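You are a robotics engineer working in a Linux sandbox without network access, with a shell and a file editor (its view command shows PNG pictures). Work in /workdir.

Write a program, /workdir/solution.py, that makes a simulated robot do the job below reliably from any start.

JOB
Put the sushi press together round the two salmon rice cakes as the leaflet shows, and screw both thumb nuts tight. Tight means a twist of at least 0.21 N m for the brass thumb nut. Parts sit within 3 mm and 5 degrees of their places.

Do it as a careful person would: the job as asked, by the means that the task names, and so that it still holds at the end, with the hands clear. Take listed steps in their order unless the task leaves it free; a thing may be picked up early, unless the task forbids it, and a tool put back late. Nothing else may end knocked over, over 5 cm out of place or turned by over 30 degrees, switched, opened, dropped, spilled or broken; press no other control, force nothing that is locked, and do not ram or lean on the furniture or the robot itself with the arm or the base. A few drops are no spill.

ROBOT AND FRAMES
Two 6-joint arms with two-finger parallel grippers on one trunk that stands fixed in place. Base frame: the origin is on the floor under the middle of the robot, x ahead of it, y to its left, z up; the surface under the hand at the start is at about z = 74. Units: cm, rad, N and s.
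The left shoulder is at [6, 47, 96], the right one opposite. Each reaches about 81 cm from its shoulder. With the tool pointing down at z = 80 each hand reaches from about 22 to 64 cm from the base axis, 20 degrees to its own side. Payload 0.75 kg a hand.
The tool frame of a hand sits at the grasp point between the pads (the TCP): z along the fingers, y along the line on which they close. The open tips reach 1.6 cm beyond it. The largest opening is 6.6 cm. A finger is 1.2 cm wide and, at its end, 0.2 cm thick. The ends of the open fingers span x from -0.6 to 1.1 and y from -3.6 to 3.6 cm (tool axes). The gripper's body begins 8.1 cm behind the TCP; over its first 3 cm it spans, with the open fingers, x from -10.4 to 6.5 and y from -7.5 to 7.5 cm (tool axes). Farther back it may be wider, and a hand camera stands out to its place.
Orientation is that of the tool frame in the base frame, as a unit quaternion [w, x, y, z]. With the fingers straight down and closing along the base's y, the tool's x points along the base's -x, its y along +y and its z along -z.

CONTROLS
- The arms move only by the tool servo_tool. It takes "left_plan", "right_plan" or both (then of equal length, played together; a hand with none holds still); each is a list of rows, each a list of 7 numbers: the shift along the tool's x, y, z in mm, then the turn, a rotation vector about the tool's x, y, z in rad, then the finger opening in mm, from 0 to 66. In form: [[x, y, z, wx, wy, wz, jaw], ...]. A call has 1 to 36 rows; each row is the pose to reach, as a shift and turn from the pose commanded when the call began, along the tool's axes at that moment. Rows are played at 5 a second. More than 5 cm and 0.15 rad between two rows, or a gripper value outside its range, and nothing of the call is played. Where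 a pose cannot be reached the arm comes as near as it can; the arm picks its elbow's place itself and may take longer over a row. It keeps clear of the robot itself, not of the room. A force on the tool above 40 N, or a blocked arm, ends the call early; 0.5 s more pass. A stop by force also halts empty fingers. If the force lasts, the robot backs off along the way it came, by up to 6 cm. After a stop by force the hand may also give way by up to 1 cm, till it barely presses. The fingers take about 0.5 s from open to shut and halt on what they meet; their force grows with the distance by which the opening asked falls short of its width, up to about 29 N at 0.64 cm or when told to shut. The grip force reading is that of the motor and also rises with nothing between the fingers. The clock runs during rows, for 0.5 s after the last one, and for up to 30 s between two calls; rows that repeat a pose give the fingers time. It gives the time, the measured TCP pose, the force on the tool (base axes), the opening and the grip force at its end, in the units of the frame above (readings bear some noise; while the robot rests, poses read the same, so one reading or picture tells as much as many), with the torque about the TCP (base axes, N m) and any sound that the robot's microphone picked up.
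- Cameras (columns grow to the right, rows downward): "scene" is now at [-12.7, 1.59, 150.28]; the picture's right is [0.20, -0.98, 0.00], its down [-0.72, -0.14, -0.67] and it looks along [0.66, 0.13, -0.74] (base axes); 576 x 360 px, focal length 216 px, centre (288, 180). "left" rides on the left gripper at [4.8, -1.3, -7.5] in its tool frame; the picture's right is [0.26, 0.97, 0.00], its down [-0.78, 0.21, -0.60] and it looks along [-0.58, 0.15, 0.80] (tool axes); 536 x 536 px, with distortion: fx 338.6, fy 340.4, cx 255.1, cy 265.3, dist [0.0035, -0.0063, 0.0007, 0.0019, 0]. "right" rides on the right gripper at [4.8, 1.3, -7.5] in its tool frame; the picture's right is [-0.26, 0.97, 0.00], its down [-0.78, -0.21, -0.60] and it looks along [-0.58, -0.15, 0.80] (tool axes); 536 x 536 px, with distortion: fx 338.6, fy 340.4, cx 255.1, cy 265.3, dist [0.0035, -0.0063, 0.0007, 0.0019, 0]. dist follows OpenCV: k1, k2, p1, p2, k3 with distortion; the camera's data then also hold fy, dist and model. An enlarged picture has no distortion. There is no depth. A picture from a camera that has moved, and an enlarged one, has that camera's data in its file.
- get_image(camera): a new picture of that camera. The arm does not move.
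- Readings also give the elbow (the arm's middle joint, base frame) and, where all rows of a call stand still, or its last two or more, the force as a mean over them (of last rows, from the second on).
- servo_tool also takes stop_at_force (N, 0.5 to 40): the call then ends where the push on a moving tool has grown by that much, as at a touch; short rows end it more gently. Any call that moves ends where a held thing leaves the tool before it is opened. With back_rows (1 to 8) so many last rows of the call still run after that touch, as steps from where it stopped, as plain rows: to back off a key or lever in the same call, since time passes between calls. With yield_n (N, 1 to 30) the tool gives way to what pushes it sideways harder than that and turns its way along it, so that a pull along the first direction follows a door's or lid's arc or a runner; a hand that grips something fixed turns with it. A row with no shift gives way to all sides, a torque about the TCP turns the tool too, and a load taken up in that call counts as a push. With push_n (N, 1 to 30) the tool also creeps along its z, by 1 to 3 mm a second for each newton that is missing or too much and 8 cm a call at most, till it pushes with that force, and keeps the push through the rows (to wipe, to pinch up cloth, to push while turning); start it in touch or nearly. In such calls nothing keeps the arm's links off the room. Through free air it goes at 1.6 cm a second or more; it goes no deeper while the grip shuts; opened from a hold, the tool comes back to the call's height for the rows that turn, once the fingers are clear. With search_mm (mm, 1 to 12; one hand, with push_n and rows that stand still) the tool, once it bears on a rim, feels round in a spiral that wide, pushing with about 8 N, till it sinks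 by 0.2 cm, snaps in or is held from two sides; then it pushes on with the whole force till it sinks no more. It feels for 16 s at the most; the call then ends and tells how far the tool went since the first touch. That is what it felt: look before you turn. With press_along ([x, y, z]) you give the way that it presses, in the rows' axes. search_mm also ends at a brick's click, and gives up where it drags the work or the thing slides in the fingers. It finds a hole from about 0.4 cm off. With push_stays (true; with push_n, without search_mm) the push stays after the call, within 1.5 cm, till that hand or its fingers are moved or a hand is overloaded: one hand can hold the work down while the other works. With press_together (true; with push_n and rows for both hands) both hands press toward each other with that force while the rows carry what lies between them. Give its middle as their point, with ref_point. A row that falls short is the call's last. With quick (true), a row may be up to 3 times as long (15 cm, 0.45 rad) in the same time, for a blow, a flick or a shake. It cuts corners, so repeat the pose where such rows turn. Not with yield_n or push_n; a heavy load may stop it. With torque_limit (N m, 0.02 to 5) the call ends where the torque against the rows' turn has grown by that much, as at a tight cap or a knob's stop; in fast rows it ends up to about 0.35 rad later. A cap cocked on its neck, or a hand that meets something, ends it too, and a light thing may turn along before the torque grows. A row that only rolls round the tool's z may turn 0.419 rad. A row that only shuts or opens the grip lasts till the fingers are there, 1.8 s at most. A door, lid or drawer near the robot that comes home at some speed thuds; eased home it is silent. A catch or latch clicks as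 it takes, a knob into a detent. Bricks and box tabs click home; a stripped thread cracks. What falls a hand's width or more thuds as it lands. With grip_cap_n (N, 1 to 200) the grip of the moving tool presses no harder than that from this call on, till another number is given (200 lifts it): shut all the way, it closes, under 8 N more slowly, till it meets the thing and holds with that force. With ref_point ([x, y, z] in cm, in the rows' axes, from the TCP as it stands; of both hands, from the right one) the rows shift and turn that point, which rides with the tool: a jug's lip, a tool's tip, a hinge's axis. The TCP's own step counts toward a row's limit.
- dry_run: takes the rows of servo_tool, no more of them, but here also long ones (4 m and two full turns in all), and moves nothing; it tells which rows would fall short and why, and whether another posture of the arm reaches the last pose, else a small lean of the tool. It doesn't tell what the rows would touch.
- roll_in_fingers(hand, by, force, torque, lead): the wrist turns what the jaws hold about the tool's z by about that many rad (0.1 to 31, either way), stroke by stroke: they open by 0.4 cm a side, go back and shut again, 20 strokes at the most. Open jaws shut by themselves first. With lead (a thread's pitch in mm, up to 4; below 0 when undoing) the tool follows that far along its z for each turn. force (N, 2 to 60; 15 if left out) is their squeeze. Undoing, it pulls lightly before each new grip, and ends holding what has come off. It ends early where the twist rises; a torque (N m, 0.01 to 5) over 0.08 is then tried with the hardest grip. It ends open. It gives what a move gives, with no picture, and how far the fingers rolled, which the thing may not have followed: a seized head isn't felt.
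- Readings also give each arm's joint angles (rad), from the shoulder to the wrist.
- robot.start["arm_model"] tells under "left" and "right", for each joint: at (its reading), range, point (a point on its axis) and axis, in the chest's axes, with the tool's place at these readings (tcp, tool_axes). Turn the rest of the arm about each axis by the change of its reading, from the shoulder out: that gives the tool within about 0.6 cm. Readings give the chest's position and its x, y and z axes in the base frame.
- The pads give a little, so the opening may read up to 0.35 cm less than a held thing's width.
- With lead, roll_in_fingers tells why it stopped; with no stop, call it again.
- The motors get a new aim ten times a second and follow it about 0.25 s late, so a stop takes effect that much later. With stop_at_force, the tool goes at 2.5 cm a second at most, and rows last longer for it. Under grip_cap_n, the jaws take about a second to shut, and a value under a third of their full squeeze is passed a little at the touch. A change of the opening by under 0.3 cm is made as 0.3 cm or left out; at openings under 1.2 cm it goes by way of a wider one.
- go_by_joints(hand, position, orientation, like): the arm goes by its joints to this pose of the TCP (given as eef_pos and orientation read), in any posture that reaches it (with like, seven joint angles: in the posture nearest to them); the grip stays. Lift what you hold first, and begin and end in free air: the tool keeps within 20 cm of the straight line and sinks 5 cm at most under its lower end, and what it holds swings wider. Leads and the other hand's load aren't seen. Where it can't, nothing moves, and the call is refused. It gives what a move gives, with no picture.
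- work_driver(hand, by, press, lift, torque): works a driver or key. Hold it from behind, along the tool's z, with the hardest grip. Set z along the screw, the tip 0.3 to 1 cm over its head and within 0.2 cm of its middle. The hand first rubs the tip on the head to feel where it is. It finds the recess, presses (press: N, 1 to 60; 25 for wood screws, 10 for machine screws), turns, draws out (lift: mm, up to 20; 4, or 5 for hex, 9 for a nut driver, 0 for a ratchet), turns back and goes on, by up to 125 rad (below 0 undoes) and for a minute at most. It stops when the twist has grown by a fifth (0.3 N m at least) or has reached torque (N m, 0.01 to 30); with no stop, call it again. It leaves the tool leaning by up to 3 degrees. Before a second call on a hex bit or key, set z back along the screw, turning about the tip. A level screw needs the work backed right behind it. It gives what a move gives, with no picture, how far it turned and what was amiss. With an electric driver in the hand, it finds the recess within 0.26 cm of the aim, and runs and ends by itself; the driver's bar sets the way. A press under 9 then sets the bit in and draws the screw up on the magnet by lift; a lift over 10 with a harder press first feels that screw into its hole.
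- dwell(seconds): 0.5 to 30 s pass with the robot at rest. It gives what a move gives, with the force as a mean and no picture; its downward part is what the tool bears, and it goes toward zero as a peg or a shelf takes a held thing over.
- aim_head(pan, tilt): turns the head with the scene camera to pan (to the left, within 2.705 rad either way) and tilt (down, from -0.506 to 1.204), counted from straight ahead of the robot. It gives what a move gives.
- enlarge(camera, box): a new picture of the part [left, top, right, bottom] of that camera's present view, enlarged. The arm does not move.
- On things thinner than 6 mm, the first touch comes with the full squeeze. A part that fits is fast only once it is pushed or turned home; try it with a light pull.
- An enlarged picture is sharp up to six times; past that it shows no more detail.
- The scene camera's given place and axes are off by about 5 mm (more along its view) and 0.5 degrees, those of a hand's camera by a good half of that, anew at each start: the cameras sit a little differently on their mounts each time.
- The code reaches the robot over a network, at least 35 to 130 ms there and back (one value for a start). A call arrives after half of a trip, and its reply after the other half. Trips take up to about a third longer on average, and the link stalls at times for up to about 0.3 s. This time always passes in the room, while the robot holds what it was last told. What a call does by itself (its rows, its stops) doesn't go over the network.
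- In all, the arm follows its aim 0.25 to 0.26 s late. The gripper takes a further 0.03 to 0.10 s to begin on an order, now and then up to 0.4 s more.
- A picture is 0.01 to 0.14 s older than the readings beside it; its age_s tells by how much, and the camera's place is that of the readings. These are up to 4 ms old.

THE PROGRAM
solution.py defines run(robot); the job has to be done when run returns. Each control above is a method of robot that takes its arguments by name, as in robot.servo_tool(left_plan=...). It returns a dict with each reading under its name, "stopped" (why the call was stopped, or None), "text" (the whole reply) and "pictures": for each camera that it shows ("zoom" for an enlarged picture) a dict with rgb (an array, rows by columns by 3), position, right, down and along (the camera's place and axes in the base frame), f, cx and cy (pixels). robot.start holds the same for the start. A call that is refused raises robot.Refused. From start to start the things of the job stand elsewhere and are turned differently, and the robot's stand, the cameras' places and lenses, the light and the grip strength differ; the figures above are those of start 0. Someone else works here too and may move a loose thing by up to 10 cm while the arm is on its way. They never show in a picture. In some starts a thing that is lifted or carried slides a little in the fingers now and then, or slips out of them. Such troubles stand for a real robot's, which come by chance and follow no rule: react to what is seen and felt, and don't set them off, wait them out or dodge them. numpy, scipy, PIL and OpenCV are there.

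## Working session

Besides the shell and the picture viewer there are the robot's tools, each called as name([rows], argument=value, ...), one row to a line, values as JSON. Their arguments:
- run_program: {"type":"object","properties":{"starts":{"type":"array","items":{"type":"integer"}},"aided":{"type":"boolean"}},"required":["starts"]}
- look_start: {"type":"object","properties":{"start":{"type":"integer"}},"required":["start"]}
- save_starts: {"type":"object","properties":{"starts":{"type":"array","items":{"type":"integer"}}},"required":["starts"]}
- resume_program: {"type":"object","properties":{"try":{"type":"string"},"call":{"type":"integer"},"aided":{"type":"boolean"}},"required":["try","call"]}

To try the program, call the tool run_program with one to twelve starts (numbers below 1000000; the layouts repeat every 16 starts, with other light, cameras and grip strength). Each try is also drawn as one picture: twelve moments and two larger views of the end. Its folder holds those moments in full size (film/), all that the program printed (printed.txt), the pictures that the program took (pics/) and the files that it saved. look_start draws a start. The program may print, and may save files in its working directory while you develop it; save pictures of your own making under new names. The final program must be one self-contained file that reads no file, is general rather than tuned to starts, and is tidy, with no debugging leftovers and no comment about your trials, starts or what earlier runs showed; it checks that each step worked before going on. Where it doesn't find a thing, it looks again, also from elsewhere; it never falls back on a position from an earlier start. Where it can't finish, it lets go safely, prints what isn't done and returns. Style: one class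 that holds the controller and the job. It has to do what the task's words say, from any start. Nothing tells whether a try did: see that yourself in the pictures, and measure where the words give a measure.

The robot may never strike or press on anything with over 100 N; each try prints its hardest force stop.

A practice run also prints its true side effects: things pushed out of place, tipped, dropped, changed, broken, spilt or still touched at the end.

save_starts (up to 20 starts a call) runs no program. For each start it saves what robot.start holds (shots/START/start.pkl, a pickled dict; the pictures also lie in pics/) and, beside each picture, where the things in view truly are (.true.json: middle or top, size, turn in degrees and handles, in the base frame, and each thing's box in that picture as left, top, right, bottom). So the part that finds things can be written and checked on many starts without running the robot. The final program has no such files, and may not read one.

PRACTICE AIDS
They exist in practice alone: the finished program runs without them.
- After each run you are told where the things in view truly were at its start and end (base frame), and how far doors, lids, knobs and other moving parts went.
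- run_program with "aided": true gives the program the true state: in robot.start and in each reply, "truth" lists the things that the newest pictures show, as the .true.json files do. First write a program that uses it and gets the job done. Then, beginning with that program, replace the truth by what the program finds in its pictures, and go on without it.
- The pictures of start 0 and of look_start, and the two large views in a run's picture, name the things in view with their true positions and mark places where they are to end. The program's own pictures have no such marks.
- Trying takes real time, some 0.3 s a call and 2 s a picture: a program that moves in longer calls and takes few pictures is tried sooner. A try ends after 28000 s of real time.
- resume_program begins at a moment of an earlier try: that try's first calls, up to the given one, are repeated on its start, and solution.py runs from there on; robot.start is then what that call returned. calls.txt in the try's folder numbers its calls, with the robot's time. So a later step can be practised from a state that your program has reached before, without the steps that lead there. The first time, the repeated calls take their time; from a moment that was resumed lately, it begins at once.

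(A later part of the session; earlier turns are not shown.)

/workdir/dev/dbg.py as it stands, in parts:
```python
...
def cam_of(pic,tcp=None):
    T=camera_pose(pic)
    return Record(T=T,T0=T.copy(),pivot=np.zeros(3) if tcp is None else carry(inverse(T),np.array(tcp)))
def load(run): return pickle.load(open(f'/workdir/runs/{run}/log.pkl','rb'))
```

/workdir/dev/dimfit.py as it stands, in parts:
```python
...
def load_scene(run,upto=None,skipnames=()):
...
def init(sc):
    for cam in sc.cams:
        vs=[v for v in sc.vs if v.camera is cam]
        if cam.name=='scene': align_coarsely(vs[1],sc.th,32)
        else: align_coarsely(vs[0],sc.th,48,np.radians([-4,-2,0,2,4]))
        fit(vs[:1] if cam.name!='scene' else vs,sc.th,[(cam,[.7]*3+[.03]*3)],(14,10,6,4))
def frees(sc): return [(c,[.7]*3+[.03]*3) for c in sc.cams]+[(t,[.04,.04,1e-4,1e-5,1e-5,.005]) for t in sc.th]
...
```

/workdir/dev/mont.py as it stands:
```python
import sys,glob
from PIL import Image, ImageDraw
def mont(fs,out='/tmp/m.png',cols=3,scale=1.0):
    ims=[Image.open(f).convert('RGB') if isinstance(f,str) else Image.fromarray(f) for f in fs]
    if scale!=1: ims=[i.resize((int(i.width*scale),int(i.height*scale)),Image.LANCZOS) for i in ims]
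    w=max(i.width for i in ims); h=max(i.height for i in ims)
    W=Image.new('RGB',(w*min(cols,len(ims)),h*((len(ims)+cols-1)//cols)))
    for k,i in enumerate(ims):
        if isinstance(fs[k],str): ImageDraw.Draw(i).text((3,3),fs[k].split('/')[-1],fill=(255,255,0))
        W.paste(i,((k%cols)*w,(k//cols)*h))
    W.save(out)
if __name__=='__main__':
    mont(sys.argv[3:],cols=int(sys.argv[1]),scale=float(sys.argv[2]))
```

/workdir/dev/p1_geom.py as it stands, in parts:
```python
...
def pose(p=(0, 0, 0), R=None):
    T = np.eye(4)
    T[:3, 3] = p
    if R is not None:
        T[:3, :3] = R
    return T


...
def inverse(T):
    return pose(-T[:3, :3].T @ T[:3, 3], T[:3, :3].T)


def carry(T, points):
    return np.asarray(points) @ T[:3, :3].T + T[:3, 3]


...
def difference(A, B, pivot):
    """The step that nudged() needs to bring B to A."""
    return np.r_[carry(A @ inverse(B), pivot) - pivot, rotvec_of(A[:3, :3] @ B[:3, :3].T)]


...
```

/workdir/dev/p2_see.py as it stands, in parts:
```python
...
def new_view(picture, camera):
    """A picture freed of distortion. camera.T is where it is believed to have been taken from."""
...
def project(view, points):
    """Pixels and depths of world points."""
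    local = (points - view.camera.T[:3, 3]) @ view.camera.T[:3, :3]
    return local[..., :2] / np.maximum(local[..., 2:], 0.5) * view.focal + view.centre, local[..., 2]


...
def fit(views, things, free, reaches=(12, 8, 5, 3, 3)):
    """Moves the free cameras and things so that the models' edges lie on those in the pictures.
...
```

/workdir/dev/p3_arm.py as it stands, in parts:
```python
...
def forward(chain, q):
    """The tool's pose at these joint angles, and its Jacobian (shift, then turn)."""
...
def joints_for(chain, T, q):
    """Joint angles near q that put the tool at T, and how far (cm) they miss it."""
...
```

run_program(starts=[17], aided=true)

```text
start 17: the program ran to its end; ended at 150 s after 207 calls; force stops 0; side effects: none; picture: runs/007_start17/film.png
truly, at the start (base frame, cm): sushi press base middle [58.4, 5.4, 80.3], turned -86.0 degrees; long slotted board middle [35.8, 29.8, 76.4], turned -53.0 degrees; salmon rice cake middle [41.2, -14.0, 76.4], turned -84.0 degrees; pressing block middle [54.6, -14.6, 75.8], turned -97.0 degrees; long slotted board middle [46.6, 31.5, 76.4], turned -73.0 degrees; salmon rice cake middle [41.5, -22.0, 76.4], turned -91.0 degrees; pressing block middle [55.5, -25.1, 75.8], turned -72.0 degrees; short slotted board middle [57.9, 40.9, 76.1], turned -25.0 degrees; short slotted board middle [58.2, 33.6, 76.1], turned 4.0 degrees; short slotted board middle [57.2, 29.3, 76.1], turned 3.0 degrees; clamp bar middle [42.1, 4.7, 74.8], turned -68.0 degrees; brass thumb nut middle [65.8, -16.2, 74.8], turned 96.0 degrees; brass thumb nut middle [70.0, -26.0, 74.8], turned 69.0 degrees; blue oblong platter middle [41.3, -18.0, 74.4], turned -88.0 degrees
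truly, at the end (base frame, cm): sushi press base middle [58.4, 5.4, 80.3], turned -86.0 degrees; long slotted board middle [35.8, 29.8, 76.4], turned -53.0 degrees; salmon rice cake middle [41.2, -14.0, 76.4], turned -84.0 degrees; pressing block middle [54.6, -14.6, 75.8], turned -97.0 degrees; long slotted board middle [46.6, 31.5, 76.4], turned -73.0 degrees; salmon rice cake middle [41.5, -22.0, 76.4], turned -91.0 degrees; pressing block middle [55.5, -25.1, 75.8], turned -72.0 degrees; short slotted board middle [57.9, 40.9, 76.1], turned -25.0 degrees; short slotted board middle [58.2, 33.6, 76.1], turned 4.0 degrees; short slotted board middle [57.2, 29.3, 76.1], turned 3.0 degrees; clamp bar middle [42.1, 4.7, 74.8], turned -68.0 degrees; brass thumb nut middle [65.8, -16.2, 74.8], turned 96.0 degrees; brass thumb nut middle [70.0, -26.0, 74.8], turned 69.0 degrees; blue oblong platter middle [41.3, -18.0, 74.4], turned -88.0 degrees
```

```bash
cd /workdir/dev; python3 -c "import matplotlib; print(matplotlib.__version__)"; cat > /tmp/a.py <<'EOF'
import sys; sys.path.insert(0,'/workdir/dev')
from p3_arm import *
import pickle
rec,ch=pickle.load(open('/workdir/runs/007_start17/rec.pkl','rb'))
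np.set_printoptions(linewidth=200,precision=2,suppress=True)
for h in ['left']:
    print(rec[0][1][h][0])
    for i,(dq,r,t) in enumerate(rec):
        q0,q,p,o,F,Tq=r[h]
        T=pose(p,Rotation.from_quat(np.roll(o,-1)).as_matrix())
        J=forward(ch[h],q)[1]; J[:3]/=100
        tau=J.T@np.r_[F,Tq]
        if i%2==0 or i>128: print(i,int(round(dq[0]*1000)),np.rint((q-q0)*1000).astype(int),'lag',np.rint((q-q0-dq)*1000).astype(int),'tau',tau)
EOF
python3 /tmp/a.py
```

```text
[ 0.6   0.25  1.8   0.03  0.89 -0.12]
0 0 [ 1  9  8 -2  6  9] lag [ 1  9  8 -2  6  9] tau [-0.26  0.48  1.58 -0.06  0.93  0.04]
2 2 [ 1 12  8 -2  1  0] lag [-1  8  5 -4 -1 -2] tau [-0.16 -0.33  0.02 -0.1   0.07 -0.04]
4 4 [ 1 16  8  5  1 -3] lag [-3  8  2  1 -3 -7] tau [ 0.49 -0.48 -0.11  0.16  0.13 -0.01]
6 6 [ 4 19 10  5  6  0] lag [-2  7  1 -1  0 -6] tau [-0.11 -0.32 -0.39  0.01 -0.05  0.02]
8 8 [ 4 21 12  9  8  7] lag [-4  5  0  1  0 -1] tau [-0.19 -0.71 -0.4  -0.04 -0.1   0.  ]
10 10 [ 8 28 15  9 10 12] lag [-2  8  0 -1  0  2] tau [-0.26 -0.29  0.13 -0.07  0.1   0.01]
12 12 [11 31 17  9 13 16] lag [-1  7 -1 -3  1  4] tau [-0.1  -0.41 -0.    0.01  0.08  0.01]
14 14 [11 31 22 14 12 16] lag [-3  3  1  0 -2  2] tau [-0.05 -0.47 -0.52 -0.12 -0.15 -0.07]
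16 16 [13 36 22 14 19 16] lag [-3  4 -2 -2  3  0] tau [-0.41 -0.51  0.08 -0.15  0.15 -0.  ]
18 18 [13 40 24 14 19 16] lag [-5  4 -3 -4  1 -2] tau [-0.19 -0.82 -0.57 -0.04 -0.07  0.01]
20 20 [15 45 31 21 17 19] lag [-5  5  1  1 -3 -1] tau [ 0.16 -1.11 -0.84  0.05 -0.08 -0.04]
22 22 [18 50 33 21 22 21] lag [-4  6  0 -1  0 -1] tau [-0.   -0.12  0.08 -0.02  0.03 -0.01]
24 24 [22 52 38 21 22 26] lag [-2  4  2 -3 -2  2] tau [ 0.05 -0.81 -0.76 -0.01 -0.21 -0.03]
26 26 [22 56 43 26 20 26] lag [-4  4  4  0 -6  0] tau [-0.04 -0.5  -0.15 -0.01  0.01 -0.  ]
28 28 [23 61 47 26 20 24] lag [-5  5  5 -2 -8 -4] tau [ 0.08 -0.57  0.12 -0.01  0.2  -0.02]
30 30 [27 66 47 26 24 31] lag [-3  6  2 -4 -6  1] tau [-0.28 -0.2   0.06 -0.11  0.03 -0.  ]
32 28 [27 68 47 26 31 31] lag [-1 12  5 -2  3  3] tau [ 0.04  0.31  0.99 -0.09  0.59 -0.04]
34 26 [27 68 47 26 27 30] lag [ 1 16  8  0  1  4] tau [ 0.07  0.19  0.52 -0.01  0.31  0.  ]
36 24 [27 66 47 25 26 30] lag [ 3 18 11  1  2  6] tau [-0.09  0.48  0.77 -0.03  0.31  0.  ]
38 22 [23 66 41 23 26 23] lag [ 1 22  8  1  4  1] tau [ 0.17  0.27 -0.    0.03 -0.   -0.03]
40 20 [22 66 38 23 20 19] lag [ 2 26  8  3  0 -1] tau [ 0.09  0.55 -0.03  0.05 -0.18  0.02]
42 18 [20 64 38 23 19 19] lag [ 2 28 11  5  1  1] tau [ 0.08  0.59 -0.24  0.09 -0.31  0.04]
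44 16 [16 57 38 16 15 16] lag [ 0 25 14  0 -1  0] tau [-0.12  0.56 -0.44 -0.   -0.38  0.05]
46 14 [16 56 34 16 15 16] lag [ 2 28 13  2  1  2] tau [-0.09  1.39  0.9  -0.02  0.03  0.  ]
48 12 [15 56 31  9 13 16] lag [ 3 32 13 -3  1  4] tau [ 0.01  1.15  0.26  0.05 -0.16  0.03]
50 10 [11 52 27 14 13  5] lag [ 1 32 12  4  3 -5] tau [ 0.21  1.36  0.56  0.03 -0.02 -0.03]
52 8 [ 9 47 24  5 13  9] lag [ 1 31 12 -3  5  1] tau [-0.03  1.01  0.73  0.05  0.15  0.03]
54 6 [ 9 40 22  5  5  5] lag [ 3 28 13 -1 -1 -1] tau [ 0.17  0.98  0.5   0.07 -0.07  0.01]
56 4 [ 8 38 15  5  6  4] lag [ 4 30  9  1  2  0] tau [ 0.03  1.15  0.76  0.04 -0.04  0.02]
58 2 [ 6 35 15 -2  6  2] lag [ 4 31 12 -4  4  0] tau [ 0.05  0.93  0.49  0.04  0.06 -0.  ]
60 0 [ 1 33  8  4  5 -7] lag [ 1 33  8  4  5 -7] tau [ 0.32  0.88  0.43  0.06 -0.03 -0.03]
62 -2 [ 1 31  5 -5  5  5] lag [ 3 35  8 -3  7  7] tau [-0.07  1.79  1.06  0.05  0.01  0.05]
64 -4 [-1 21  3 -3 -1 -5] lag [ 3 29  9  1  3 -1] tau [-0.09  0.53 -0.59 -0.06 -0.5  -0.02]
66 -6 [-5 19  1 -2 -2 -9] lag [ 1 31 10  4  4 -3] tau [0.18 1.12 0.77 0.09 0.08 0.04]
68 -8 [-5 17 -4 -9 -2 -9] lag [ 3 33  8 -1  6 -1] tau [-0.41  1.15  0.72 -0.15 -0.03  0.01]
70 -10 [-10   9  -4  -9 -11 -16] lag [ 0 29 11  1 -1 -6] tau [ 0.07  0.58 -0.07 -0.03 -0.34 -0.04]
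72 -12 [-12   7  -8  -9  -8 -17] lag [ 0 31 10  3  4 -5] tau [ 0.08  1.15  0.38 -0.01 -0.27 -0.03]
74 -14 [-12   2  -8 -14 -11 -17] lag [ 2 30 13  0  3 -3] tau [-0.26  0.66  0.12 -0.05 -0.18 -0.01]
76 -16 [-15  -4 -11 -14 -16 -16] lag [ 1 28 13  2  0  0] tau [-0.06  0.44 -0.67 -0.03 -0.49 -0.01]
78 -18 [-17  -7 -11 -14 -18 -17] lag [ 1 29 16  4  0  1] tau [ 0.39  0.55  0.01  0.14 -0.15  0.02]
80 -20 [-19  -9 -13 -19 -22 -17] lag [ 1 31 17  1 -2  3] tau [ 0.47  1.29  0.84  0.15  0.06 -0.  ]
82 -22 [-20 -14 -16 -24 -22 -17] lag [ 2 30 17 -2  0  5] tau [0.25 1.35 0.92 0.12 0.03 0.02]
84 -24 [-22 -21 -23 -23 -29 -23] lag [ 2 27 13  1 -5  1] tau [-0.05  1.08 -0.03 -0.08 -0.48 -0.03]
86 -26 [-24 -25 -23 -23 -25 -28] lag [ 2 27 16  3  1 -2] tau [ 0.15  1.3   0.83  0.03 -0.01 -0.01]
88 -28 [-26 -28 -28 -28 -25 -28] lag [ 2 28 14  0  3  0] tau [0.14 1.17 0.95 0.07 0.19 0.02]
90 -30 [-26 -30 -32 -31 -27 -30] lag [ 4 30 13 -1  3  0] tau [0.47 1.18 0.84 0.17 0.14 0.  ]
92 -28 [-27 -32 -32 -33 -34 -30] lag [ 1 24 10 -5 -6 -2] tau [-0.24  0.21 -1.53 -0.06 -1.    0.04]
94 -26 [-27 -32 -32 -31 -32 -30] lag [-1 20  7 -5 -6 -4] tau [ 0.05 -0.24 -0.93 -0.02 -0.47  0.  ]
96 -24 [-27 -32 -30 -28 -30 -21] lag [-3 16  6 -4 -6  3] tau [ 0.14 -0.25 -0.94 -0.05 -0.47 -0.08]
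98 -22 [-24 -32 -28 -26 -29 -21] lag [-2 12  5 -4 -7  1] tau [ 0.09 -0.41 -0.52  0.02 -0.24 -0.02]
100 -20 [-24 -32 -28 -19 -22 -24] lag [-4  8  2  1 -2 -4] tau [-0.39 -0.54 -0.67 -0.14 -0.19  0.02]
102 -18 [-20 -30 -25 -19 -20 -19] lag [-2  6  2 -1 -2 -1] tau [ 0.31 -0.53 -0.65  0.07 -0.17 -0.02]
104 -16 [-20 -26 -22 -14 -22 -17] lag [-4  6  2  2 -6 -1] tau [-0.41 -0.64 -0.36 -0.13 -0.1   0.01]
106 -14 [-17 -25 -20 -14 -15 -14] lag [-3  3  1  0 -1  0] tau [-0.02 -0.82 -0.88  0.03 -0.33  0.02]
108 -12 [-17 -21 -15 -14 -15 -12] lag [-5  3  3 -2 -3  0] tau [-0.27 -0.37 -0.09 -0.06 -0.02  0.02]
110 -10 [-13 -16 -15 -14 -15  -9] lag [-3  4  0 -4 -5  1] tau [-0.46 -0.44 -0.64 -0.14 -0.34  0.  ]
112 -8 [-10  -7 -11 -12 -13  -9] lag [-2  9  1 -4 -5 -1] tau [ 0.13 -0.61 -0.49  0.   -0.19 -0.  ]
114 -6 [-10  -5  -8  -7  -9  -7] lag [-4  7  1 -1 -3 -1] tau [ 0.18 -1.02 -0.89  0.09 -0.19  0.01]
116 -4 [-6 -2 -4 -7 -6 -2] lag [-2  6  2 -3 -2  2] tau [-0.08 -1.03 -1.17  0.03 -0.34  0.03]
118 -2 [-5  2 -4 -2 -4  0] lag [-3  6 -1  0 -2  2] tau [ 0.07 -0.28  0.14  0.04  0.13 -0.  ]
120 0 [-3  3 -2 -2 -1 -2] lag [-3  3 -2 -2 -1 -2] tau [-0.23 -0.86 -0.91 -0.06 -0.35 -0.01]
122 2 [-1  7  3 -2 -1  4] lag [-3  3  0 -4 -3  2] tau [ 0.15 -0.64 -0.77  0.13 -0.33  0.03]
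124 4 [-1 16  3  2  6  4] lag [-5  8 -3 -2  2  0] tau [-0.55 -0.36 -0.42 -0.21 -0.12 -0.  ]
126 6 [ 4 17 12  5  3  7] lag [-2  5  3 -1 -3  1] tau [ 0.17 -0.31  0.07  0.05  0.07 -0.01]
128 8 [ 6 21 13  5  3  9] lag [-2  5  1 -3 -5  1] tau [-0.42 -0.95 -0.61 -0.13 -0.09  0.  ]
129 9 [ 6 23 15  5  3 11] lag [-3  5  2 -4 -6  2] tau [ 0.08 -0.3  -0.22  0.07 -0.13  0.  ]
130 10 [ 8 24 20  5  5 14] lag [-2  4  5 -5 -5  4] tau [-0.32 -0.48 -0.28 -0.06 -0.06  0.03]
131 7 [ 8 28 20  7  8  5] lag [ 1 14 10  0  1 -2] tau [ 0.25 -0.04  0.16  0.06  0.22 -0.01]
132 4 [ 8 26 17  5  8  5] lag [ 4 18 11  1  4  1] tau [0.28 1.15 1.54 0.1  0.52 0.02]
133 1 [ 6 26 12  4  8  2] lag [ 5 24 11  3  7  1] tau [0.01 0.64 0.8  0.07 0.38 0.07]
134 -2 [ 4 26  3 -2  6 -2] lag [ 6 30  6  0  8  0] tau [0.19 0.87 0.67 0.11 0.11 0.02]
135 -5 [-1 23  1 -3  1 -9] lag [ 4 33  9  2  6 -4] tau [ 0.27  1.31  0.51  0.09 -0.04  0.03]
136 -8 [-3 16  1 -7 -6 -9] lag [ 5 32 13  1  2 -1] tau [ 0.07  0.95  0.31  0.08 -0.09  0.04]
137 -11 [-8 10 -4 -7 -8 -9] lag [ 3 32 13  4  3  2] tau [ 0.19  0.96  0.6   0.08  0.08 -0.  ]
138 -14 [-10   2  -6 -12 -13 -14] lag [ 4 30 15  2  1  0] tau [-0.09  1.38  0.75 -0.05  0.07 -0.  ]
139 -17 [-17  -4  -9 -10 -15 -21] lag [ 0 30 17  7  2 -4] tau [0.19 1.04 0.66 0.09 0.12 0.03]
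140 -20 [-17  -9 -15 -17 -18 -21] lag [ 3 31 15  3  2 -1] tau [0.62 1.02 0.67 0.24 0.18 0.  ]
141 -17 [-17  -9 -16 -17 -18 -16] lag [ 0 25 10  0 -1  1] tau [-0.23  0.44  0.   -0.11 -0.12  0.  ]
142 -14 [-17 -11 -16 -17 -16 -12] lag [-3 17  5 -3 -2  2] tau [-0.29 -0.09 -1.34 -0.15 -0.78 -0.02]
143 -11 [-12 -11 -15 -14 -13  -7] lag [-1 11  2 -3 -2  4] tau [ 0.09 -0.35 -0.41  0.01 -0.22 -0.02]
144 -8 [-10  -9  -9 -12 -11  -3] lag [-2  7  3 -4 -3  5] tau [-0.   -0.53 -0.46  0.06 -0.2   0.05]
145 -5 [ -6  -5  -6 -10  -8  -2] lag [-1  5  2 -5 -3  3] tau [-0.39 -0.45 -0.33 -0.19 -0.12 -0.04]
146 -2 [-3  0 -1 -7 -8  0] lag [-1  4  2 -5 -6  2] tau [ 0.08 -0.98 -0.98  0.03 -0.32 -0.  ]
147 1 [-1  3  6 -3 -6  2] lag [-2  1  5 -4 -7  1] tau [-0.09 -0.94 -0.64 -0.04 -0.16 -0.02]
148 4 [ 1 10 12  0 -6  2] lag [ -3   2   6  -4 -10  -2] tau [ 0.14 -0.32 -0.05 -0.03  0.   -0.05]
149 7 [ 6 17 12  4  1  4] lag [-1  3  2 -3 -6 -3] tau [-0.22 -0.5  -0.31 -0.08 -0.08  0.01]
150 10 [ 9 23 17  7  1  5] lag [-1  3  2 -3 -9 -5] tau [ 0.11 -0.69 -0.74  0.02 -0.34 -0.03]
151 13 [ 9 28 27 12  5 14] lag [-4  2  8 -1 -8  1] tau [-0.25 -0.51 -0.58 -0.14 -0.21 -0.03]
152 16 [13 36 27 18  6 14] lag [ -3   4   3   2 -10  -2] tau [-0.09 -0.56 -0.52 -0.05 -0.17 -0.01]
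153 19 [18 43 33 16 10 23] lag [-1  5  5 -3 -9  4] tau [-0.11 -0.86 -0.74  0.03 -0.23  0.02]Traceback (most recent call last):
  File "<string>", line 1, in <module>
    import matplotlib; print(matplotlib.__version__)
    ^^^^^^^^^^^^^^^^^
ModuleNotFoundError: No module named 'matplotlib'
```

```bash
cd /workdir/dev; python3 mont.py 4 0.75 $(ls ../runs/007_start17/pics/*.png | tail -11)
```

```text
(no output)
```

View /tmp/m.png

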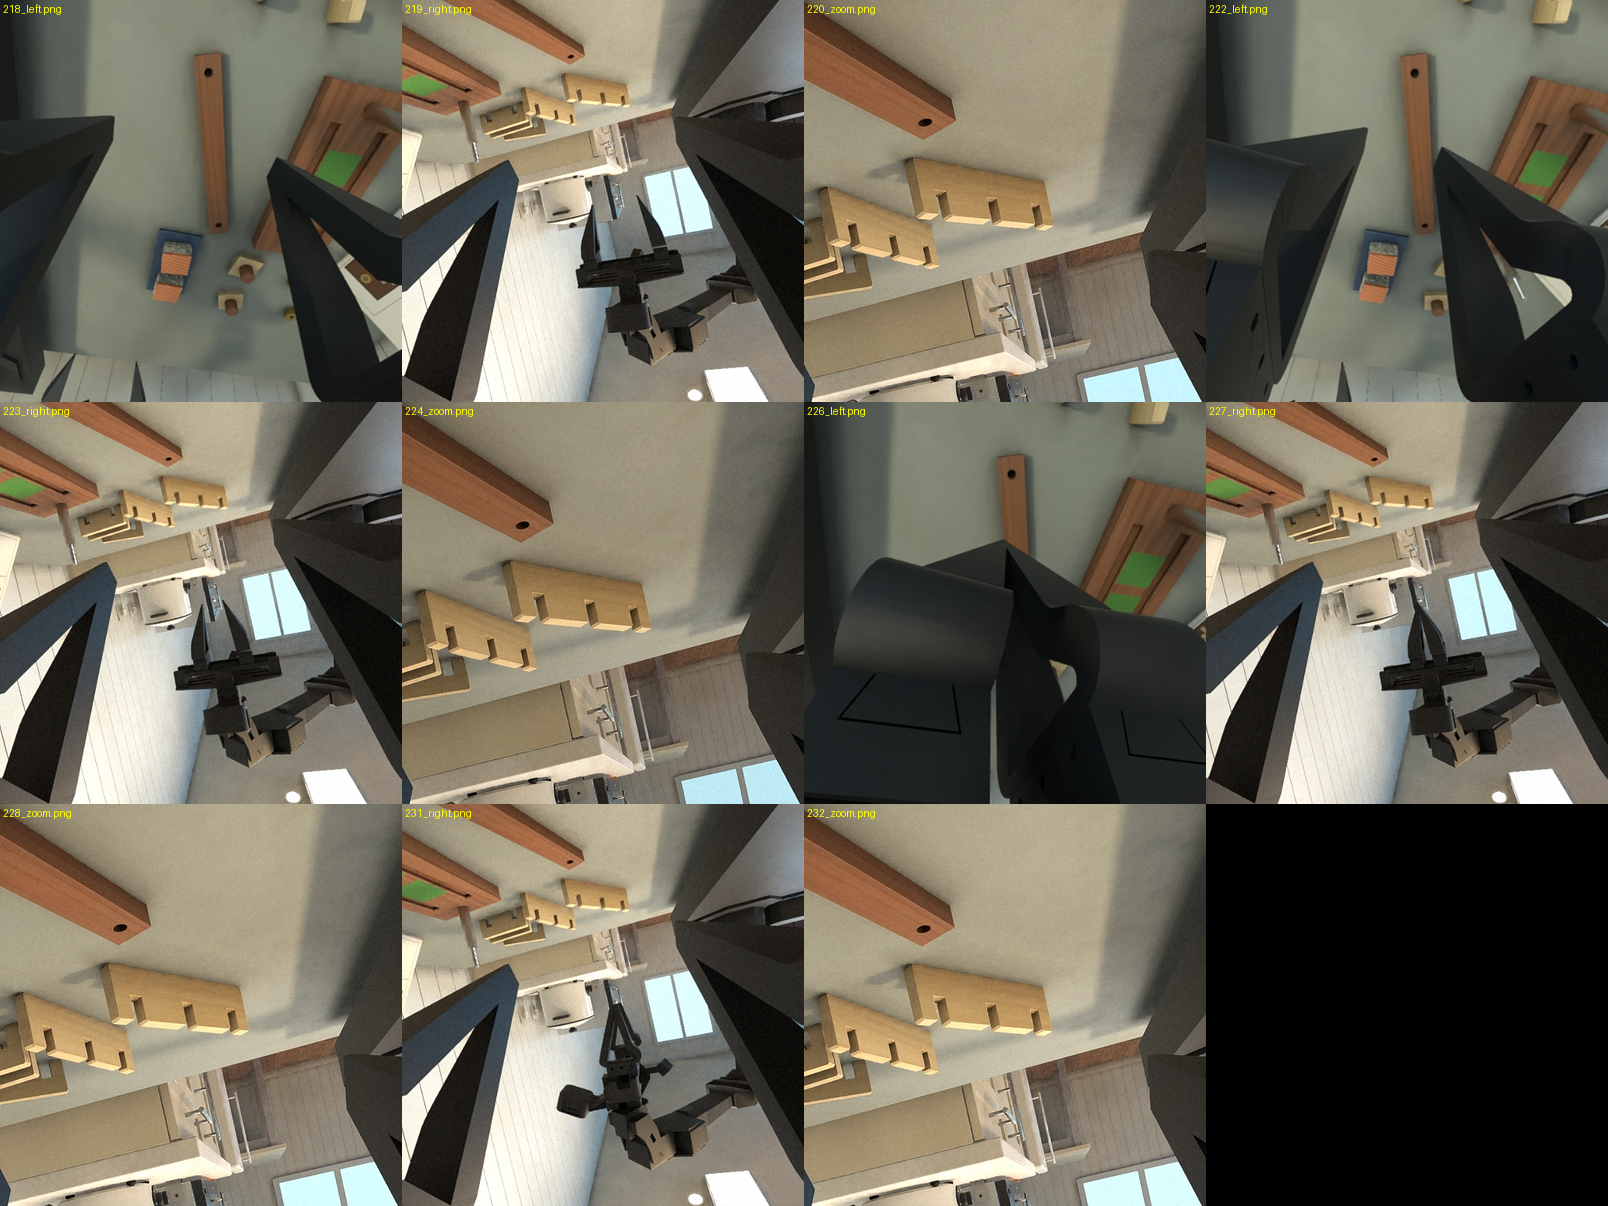

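```bash
cd /workdir/dev; export OMP_NUM_THREADS=1 OPENBLAS_NUM_THREADS=1; cat > /tmp/a.py <<'EOF'
import sys; sys.path.insert(0,'/workdir/dev')
from dimfit import *
from p3_arm import *
rec,ch=pickle.load(open('/workdir/runs/007_start17/rec.pkl','rb'))
np.set_printoptions(linewidth=200,precision=2,suppress=True)
for h in ch:
  e=[];qs=[]
  for i,(dq,r,t) in enumerate(rec):
    q0,q,p,o,F,Tq=r[h]
    T=pose(p,Rotation.from_quat(np.roll(o,-1)).as_matrix())
    e.append(difference(T,forward(ch[h],q)[0],T[:3,3])); qs.append(q)
  e=np.array(e); print(h,e.mean(0),e.std(0)*[10,10,10,1000,1000,1000])
  qs=np.array(qs)
  for j in range(6):
    st=np.arange(1.2,4,0.002); sc=[abs(np.exp(2j*np.pi*qs[:,j]*1000/s).mean()) for s in st]; print(j,st[np.argmax(sc)].round(3),np.max(sc).round(2),end=' | ')
  print()
sc=load_scene('007_start17')
sc.cams=sc.cams[:32]; sc.vs=[v for v in sc.vs if any(v.camera is c for c in sc.cams)]
init(sc)
fit(sc.vs,sc.th,frees(sc),(5,3,3))
for h in ch:
  cs=[c for c in sc.cams if c.name==h]
  for k,c in enumerate(cs):
    dq,r,t=rec[k*10]; q0,q,p,o,F,Tq=r[h]
    T=pose(p,Rotation.from_quat(np.roll(o,-1)).as_matrix())
    true=c.T@inverse(c.T0)@T
    qt=joints_for(ch[h],true,q)[0]
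    d=difference(true,T,T[:3,3])
    print(h,int(round(dq[0]*1000)),'true-read',d[:3]*10,d[3:]*1000,'| q true-read',np.round((qt-q)*1000,0),'true-cmd',np.round((qt-q0-dq)*1000,0),c.spread[:3].max().round(2))
EOF
python3 /tmp/a.py
```

```text
left [-0.02 -0.01 -0.02  0.    0.   -0.  ] [0.25 0.26 0.34 1.   1.1  1.23]
0 1.754 0.57 | 1 2.338 0.54 | 2 1.75 0.59 | 3 1.744 0.64 | 4 1.754 0.54 | 5 2.334 0.53 | 
right [-0.   -0.01 -0.    0.   -0.    0.  ] [0.28 0.27 0.32 1.09 1.05 1.12]
0 2.35 0.52 | 1 1.744 0.62 | 2 2.34 0.61 | 3 2.338 0.46 | 4 2.358 0.58 | 5 2.338 0.53 | 
left 0 true-read [1.42 1.75 2.96] [28.89  7.92 -0.02] | q true-read [  4.   7. -24. -26.  39.  18.] true-cmd [  5.  16. -16. -28.  45.  27.] 0.03
left 10 true-read [1.43 1.94 2.92] [29.36  7.6  -0.75] | q true-read [  3.   8. -25. -25.  41.  15.] true-cmd [  1.  16. -25. -26.  41.  17.] 0.03
left 20 true-read [1.48 1.7  2.88] [30.29  7.26 -1.43] | q true-read [  4.   7. -26. -27.  42.  18.] true-cmd [ -1.  12. -25. -26.  39.  17.] 0.03
left 30 true-read [1.58 1.98 3.22] [30.62  6.7  -1.96] | q true-read [  4.   7. -25. -26.  40.  18.] true-cmd [  1.  14. -23. -30.  34.  19.] 0.03
left 20 true-read [1.53 2.25 2.89] [30.34  7.29 -1.64] | q true-read [  3.   7. -23. -26.  41.  19.] true-cmd [  5.  33. -15. -23.  41.  18.] 0.03
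left 10 true-read [1.33 1.75 2.95] [29.48  7.22 -1.3 ] | q true-read [  4.   6. -23. -26.  39.  20.] true-cmd [  5.  38. -11. -22.  42.  15.] 0.03
left 0 true-read [1.21 1.56 2.54] [29.08  7.64 -1.02] | q true-read [  5.   7. -22. -26.  37.  19.] true-cmd [  6.  40. -14. -22.  43.  12.] 0.03
left -10 true-read [1.21 1.54 2.54] [28.24  8.1  -0.14] | q true-read [  5.   8. -25. -22.  40.  16.] true-cmd [  5.  37. -13. -21.  39.  10.] 0.03
left -20 true-read [1.31 1.29 2.53] [27.75  8.44  0.03] | q true-read [  5.   9. -27. -23.  41.  14.] true-cmd [  6.  40. -10. -22.  39.  18.] 0.04
left -30 true-read [0.88 1.19 2.18] [27.42  8.17  0.83] | q true-read [  5.   8. -24. -23.  37.  16.] true-cmd [  9.  38. -11. -24.  40.  16.] 0.05
left -20 true-read [1.23 1.31 2.51] [28.17  8.28  1.59] | q true-read [  6.   9. -26. -26.  39.  17.] true-cmd [  2.  17. -24. -25.  37.  13.] 0.05
left -10 true-read [0.98 1.5  2.81] [27.47  7.82  0.16] | q true-read [  4.   6. -22. -24.  38.  16.] true-cmd [  0.  10. -22. -28.  34.  17.] 0.04
left 0 true-read [1.46 1.6  2.71] [28.79  7.86 -0.09] | q true-read [  5.   9. -25. -26.  38.  18.] true-cmd [  2.  12. -27. -28.  38.  17.] 0.03
left 10 true-read [1.52 1.59 3.43] [28.47  6.49 -0.76] | q true-read [  4.   7. -27. -26.  41.  18.] true-cmd [  2.  11. -22. -31.  37.  22.] 0.03
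left -20 true-read [1.1  1.28 2.56] [27.85  8.47  0.07] | q true-read [  6.   8. -24. -25.  39.  16.] true-cmd [  9.  39.  -9. -22.  41.  15.] 0.04
left 10 true-read [1.41 1.88 2.74] [29.02  7.61 -0.54] | q true-read [  4.   6. -21. -25.  38.  18.] true-cmd [  3.   9. -19. -28.  29.  13.] 0.03
right 0 true-read [0.25 5.16 1.77] [ 16.96 -23.82 -21.95] | q true-read [ 12.  -8.  11. -15. -33.  43.] true-cmd [ 13.   2.  13. -14. -22.  46.] 0.05
right 10 true-read [0.38 5.29 1.86] [ 16.93 -23.92 -21.43] | q true-read [ 12.  -8.   8. -13. -29.  40.] true-cmd [ 11.   1.  11. -15. -30.  40.] 0.05
right 20 true-read [0.22 5.16 1.07] [ 15.68 -25.13 -21.82] | q true-read [ 11.  -5.   7. -13. -29.  41.] true-cmd [  9.  -0.  13. -14. -31.  41.] 0.05
right 30 true-read [-0.01  5.47  1.  ] [ 15.1  -24.94 -22.13] | q true-read [ 13.  -7.   8. -10. -32.  40.] true-cmd [ 10.  -3.  14. -10. -35.  36.] 0.05
right 20 true-read [0.19 5.32 0.9 ] [ 15.66 -24.94 -21.7 ] | q true-read [ 13.  -5.  10. -10. -34.  40.] true-cmd [ 14.  19.  17.  -7. -34.  38.] 0.05
right 10 true-read [0.02 5.23 1.47] [ 16.45 -24.27 -21.3 ] | q true-read [ 13.  -8.   8. -11. -30.  40.] true-cmd [ 16.  19.  21.  -8. -26.  38.] 0.05
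right 0 true-read [0.11 5.29 1.87] [ 17.03 -24.19 -21.46] | q true-read [ 13.  -7.   8. -11. -29.  38.] true-cmd [ 15.  22.  19. -10. -30.  39.] 0.05
right -10 true-read [-0.06  5.22  2.1 ] [ 17.01 -23.54 -21.55] | q true-read [ 13.  -7.  10. -14. -30.  43.] true-cmd [ 18.  23.  21. -20. -28.  47.] 0.05
right -20 true-read [0.23 5.14 2.42] [ 17.97 -23.03 -20.51] | q true-read [ 13.  -6.   7. -14. -27.  42.] true-cmd [ 16.  26.  16. -17. -27.  49.] 0.06
right -30 true-read [0.25 4.75 2.58] [ 18.83 -22.34 -20.17] | q true-read [ 10.  -9.  10. -13. -30.  39.] true-cmd [ 13.  23.  20. -12. -29.  45.] 0.06
right -20 true-read [0.19 5.18 2.79] [ 18.99 -21.92 -20.36] | q true-read [ 12.  -8.   9. -13. -31.  39.] true-cmd [ 10.   2.  14. -17. -33.  39.] 0.06
right -10 true-read [0.26 5.34 2.3 ] [ 18.46 -22.52 -20.7 ] | q true-read [ 13.  -7.   7. -13. -29.  42.] true-cmd [ 10.  -1.  13. -16. -32.  41.] 0.06
right 0 true-read [0.43 5.06 1.82] [ 17.68 -23.61 -21.42] | q true-read [ 11.  -6.   7. -15. -30.  41.] true-cmd [ 10.   1.  11. -16. -31.  37.] 0.05
right 10 true-read [0.13 5.36 1.5 ] [ 16.72 -23.94 -21.92] | q true-read [ 13.  -6.   9. -13. -30.  41.] true-cmd [ 12.  -2.   7. -14. -26.  41.] 0.05
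right -20 true-read [0.03 5.18 2.32] [ 17.98 -22.79 -21.03] | q true-read [ 12.  -6.   7. -16. -28.  45.] true-cmd [ 17.  28.  13. -16. -20.  52.] 0.06
right 10 true-read [0.04 5.18 1.73] [ 16.5  -24.35 -21.82] | q true-read [ 14.  -6.  10. -15. -31.  45.] true-cmd [ 11.  -2.  12. -17. -35.  39.] 0.05
```

```bash
cd /workdir/dev; export OMP_NUM_THREADS=1 OPENBLAS_NUM_THREADS=1; cat > /tmp/a.py <<'EOF'
import sys; sys.path.insert(0,'/workdir/dev')
from p3_arm import *
import pickle
rec,ch=pickle.load(open('/workdir/runs/007_start17/rec.pkl','rb'))
np.set_printoptions(linewidth=200,precision=1,suppress=True)
im=np.full((1200,1600,3),255,np.uint8)
for hi,h in enumerate(ch):
    Q=[];C=[];P=[]
    for i,(dq,r,t) in enumerate(rec):
        q0,q,p,o,F,Tq=r[h]
        T=pose(p,Rotation.from_quat(np.roll(o,-1)).as_matrix())
        q=joints_for(ch[h],T,q)[0]; Q.append((q-q0)*1000); C.append(dq*1000); P.append((T[:3,3]-forward(ch[h],q0+dq)[0][:3,3])*10)
    Q,C,P=map(np.array,(Q,C,P))
    for j in range(6):
        s=2.5 if j in(0,3,4,5) else 1.3
        for A,col in((C,(0,0,255)),(Q,(255,0,0))):
            for i in range(len(A)): cv2.circle(im,(hi*800+10+i*5,int(100+200*j-A[i,j]*s)),2,col,-1)
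    if hi==0:
        for i in list(range(8,50)): print(i,Q[i],P[i])
cv2.imwrite('/tmp/m.png',im)
EOF
python3 /tmp/a.py
```

```text
8 [ 5.2 20.6 13.2  8.   7.2  8.7] [ 0.2  1.3 -2.3]
9 [ 7.4 22.1 16.5  8.9  6.1 10.4] [-0.2  1.  -2.6]
10 [ 7.6 29.2 15.3  9.6 10.5 10.1] [-0.1  1.4 -4. ]
11 [ 8.3 29.2 15.6  9.5 10.1 10.8] [ 0.8  1.2 -2.8]
12 [11.2 30.3 17.1  8.2 13.8 17.1] [ 0.1  1.1 -2.5]
13 [11.5 31.2 21.9  7.  12.5 17.9] [-0.   1.9 -2.9]
14 [12.2 32.  21.3 12.1 13.1 20.2] [ 0.4  1.  -1.8]
15 [12.3 35.  23.5 14.4 13.7 14.5] [ 0.3  1.3 -2.4]
16 [13.2 37.  22.9 13.7 18.6 15.8] [ 0.5  1.6 -1.9]
17 [12.9 37.7 23.2 14.4 19.5 15.2] [ 1.2  1.7 -1. ]
18 [13.5 41.  24.6 13.  19.2 19. ] [ 1.7  2.1 -1.5]
19 [14.8 41.8 28.9 14.9 20.  19.2] [ 0.9  2.3 -1.7]
20 [14.9 44.6 30.6 21.  18.3 18.2] [ 1.   1.8 -2.1]
21 [16.4 48.6 32.9 20.6 18.3 17.3] [ 0.7  1.9 -3.1]
22 [18.9 50.9 33.4 19.6 21.6 22.9] [ 0.4  1.8 -3. ]
23 [20.6 51.1 34.8 21.9 19.5 23.2] [ 0.8  0.9 -2.2]
24 [21.8 52.1 38.4 20.7 19.2 25.1] [ 0.6  1.4 -2.3]
25 [22.  52.8 41.7 20.3 21.5 25.4] [ 0.3  2.3 -2.3]
26 [22.5 55.8 42.8 26.3 20.2 26.7] [ 0.4  1.5 -2.5]
27 [22.8 57.1 46.5 25.3 19.6 27.6] [ 0.4  2.2 -2.8]
28 [24.1 62.2 45.9 24.9 21.3 27.2] [ 0.7  2.2 -3.5]
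29 [26.  62.9 47.8 26.1 22.5 28.3] [ 0.4  1.9 -3.1]
30 [27.2 67.  47.2 27.3 22.9 30.6] [ 0.9  1.4 -3.4]
31 [27.7 65.9 49.1 26.1 26.4 31.9] [-1.3  2.2 -4.7]
32 [28.1 66.8 47.4 24.9 31.5 33.1] [-2.8  2.6 -5.9]
33 [27.8 66.5 47.7 26.2 27.2 30.1] [-3.3  2.1 -7.1]
34 [27.7 66.5 47.3 26.1 27.6 31.9] [-4.3  2.2 -8.2]
35 [27.7 67.2 46.4 24.9 24.  30.7] [-4.5  1.9 -9.5]
36 [27.8 67.4 45.7 24.8 24.5 30.8] [ -5.5   1.9 -10.6]
37 [28.2 67.5 42.  21.  24.8 31.7] [ -5.3   1.5 -11. ]
38 [23.4 67.2 40.9 23.9 25.9 22.6] [ -5.3   2.7 -11.8]
39 [21.7 66.1 40.  23.9 19.8 20.9] [ -4.6   2.3 -12.3]
40 [21.6 66.3 38.8 23.9 20.7 20.8] [ -5.4   2.3 -13.4]
41 [21.  66.1 38.3 20.9 20.  22. ] [ -5.8   2.7 -14.4]
42 [20.1 64.2 38.3 22.7 19.5 20. ] [ -6.6   2.7 -14.9]
43 [17.3 63.3 37.9 22.3 19.  17.5] [ -6.7   3.5 -15.7]
44 [16.6 57.2 37.3 16.9 16.5 15.7] [ -6.    3.8 -14.3]
45 [17.  57.1 35.7 16.1 16.3 16.5] [ -6.6   3.4 -15.1]
46 [16.6 55.7 36.  15.5 15.5 16.5] [ -7.4   3.5 -15.9]
47 [15.1 54.8 34.6 16.8 13.4 16. ] [ -7.3   3.3 -16.4]
48 [15.3 54.7 32.   8.4 13.8 14.9] [ -7.    3.9 -17. ]
49 [12.6 54.7 30.6 13.7 14.4  7.2] [ -7.5   3.9 -17.9]
```

View /tmp/m.png

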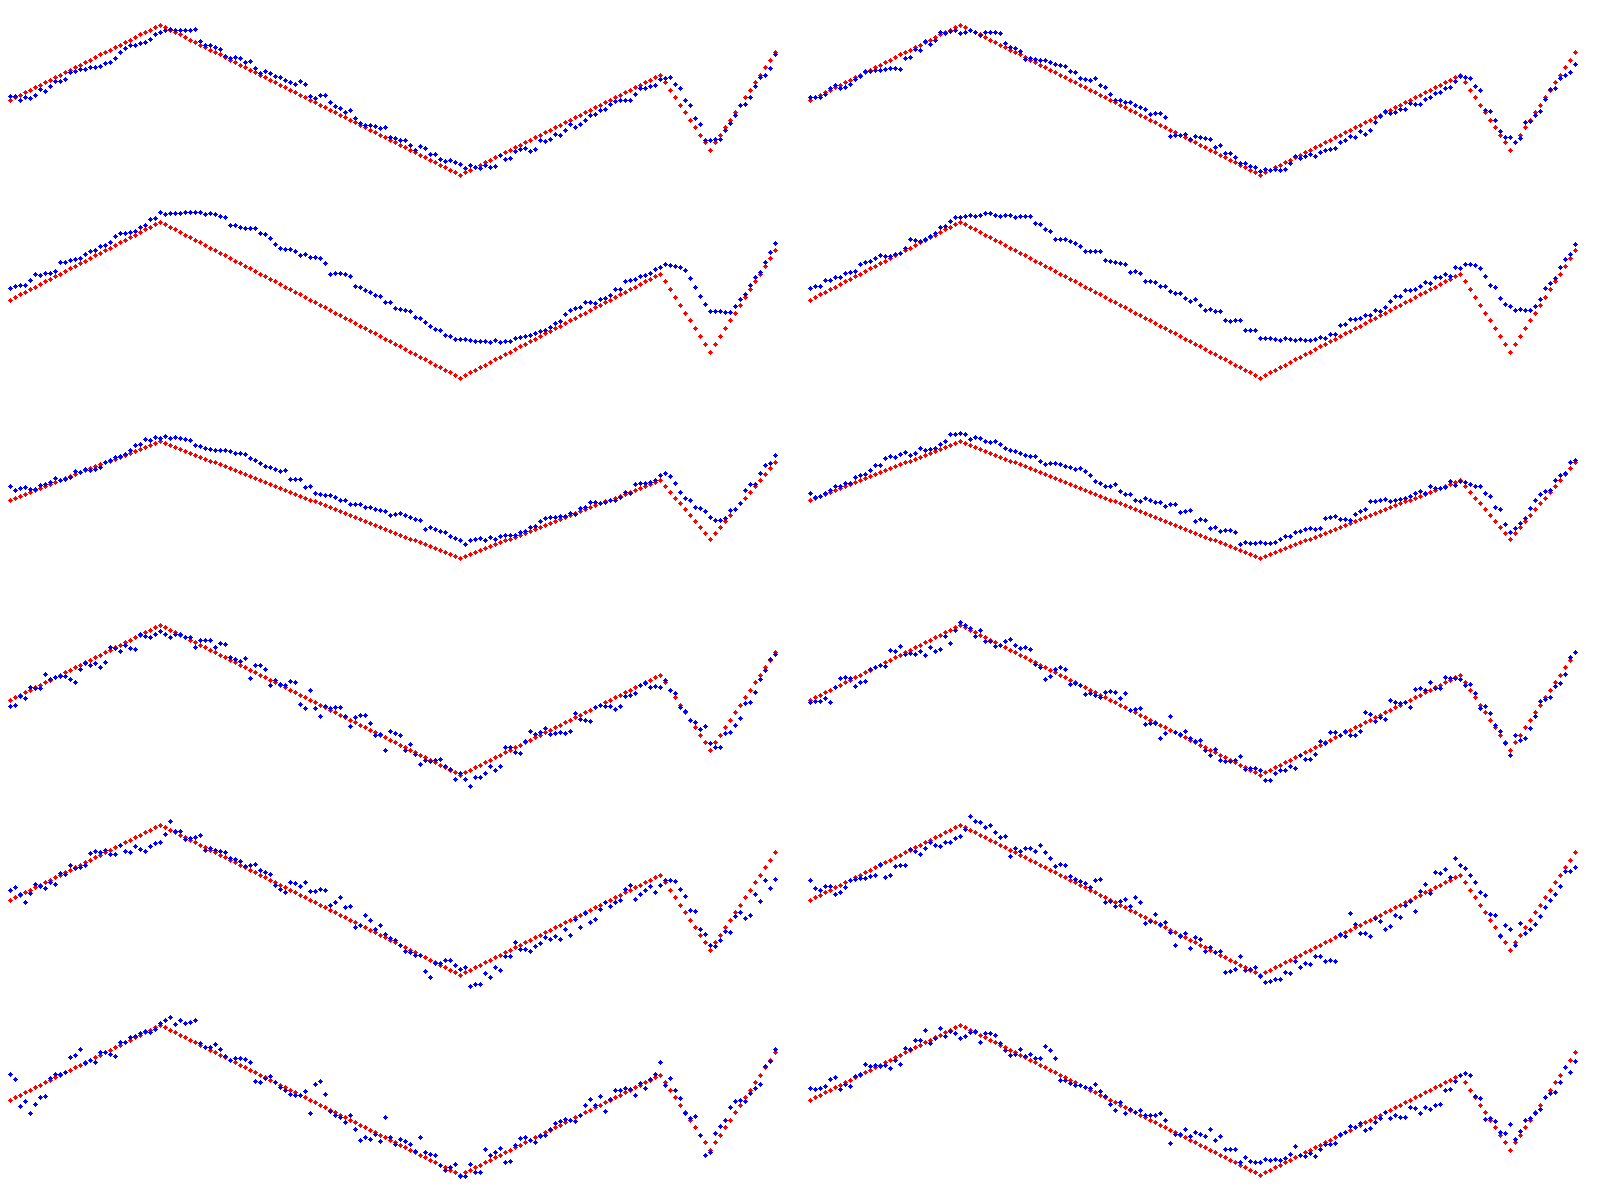

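```bash
cd /workdir/dev; export OMP_NUM_THREADS=1 OPENBLAS_NUM_THREADS=1; cat > /tmp/a.py <<'EOF'
import sys; sys.path.insert(0,'/workdir/dev')
from dbg import *
from p3_arm import *
L=load('007_start17')
np.set_printoptions(linewidth=200,precision=2,suppress=True)
ims=[]
for i,(n,k,r) in enumerate(L):
    if 'left_eef_pos' in r: last=r
    if n=='get_image' and k['camera']=='right' and i>len(L)-18:
        pic=r['pictures']['right']; v=new_view(pic,cam_of(pic)); v.rgb=pic['rgb'].astype(np.float32)
        T=pose(last['left_eef_pos'],Rotation.from_quat(np.roll(last['left_orientation'],-1)).as_matrix())
        # rectify onto the tool plane facing the camera
        e=carry(inverse(T),v.camera.T[:3,3]); ax=1 if abs(e[0])>abs(e[1]) else 0
        print(i,e,last['left_width'])
        s=24
        u,w=np.meshgrid(np.arange(-13*s,13*s)/s,np.arange(-22*s,5*s)/s)
        P=np.zeros(u.shape+(3,)); P[...,ax]=u; P[...,2]=w
        px=project(v,carry(T,P))[0].astype(np.float32)
        im=cv2.remap(v.rgb,px[...,0],px[...,1],cv2.INTER_CUBIC); im=(255*(im.clip(0,255)/255)**0.55).astype(np.uint8)
        im[::s,::4]=(255,0,0); im[::4,::s]=(255,0,0); im[22*s,:]=(0,255,0); im[:,13*s]=(0,255,0)
        ims.append(im)
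mont([ims[0],ims[2],ims[3]],cols=3)
EOF
python3 /tmp/a.py
```

```text
194 [-37.19  -3.27   3.43] 6.59
198 [-37.22  -3.29   3.39] 3.0
202 [-37.17  -3.38   3.51] 0.0
205 [  3.02 -37.17   3.31] 6.55
```

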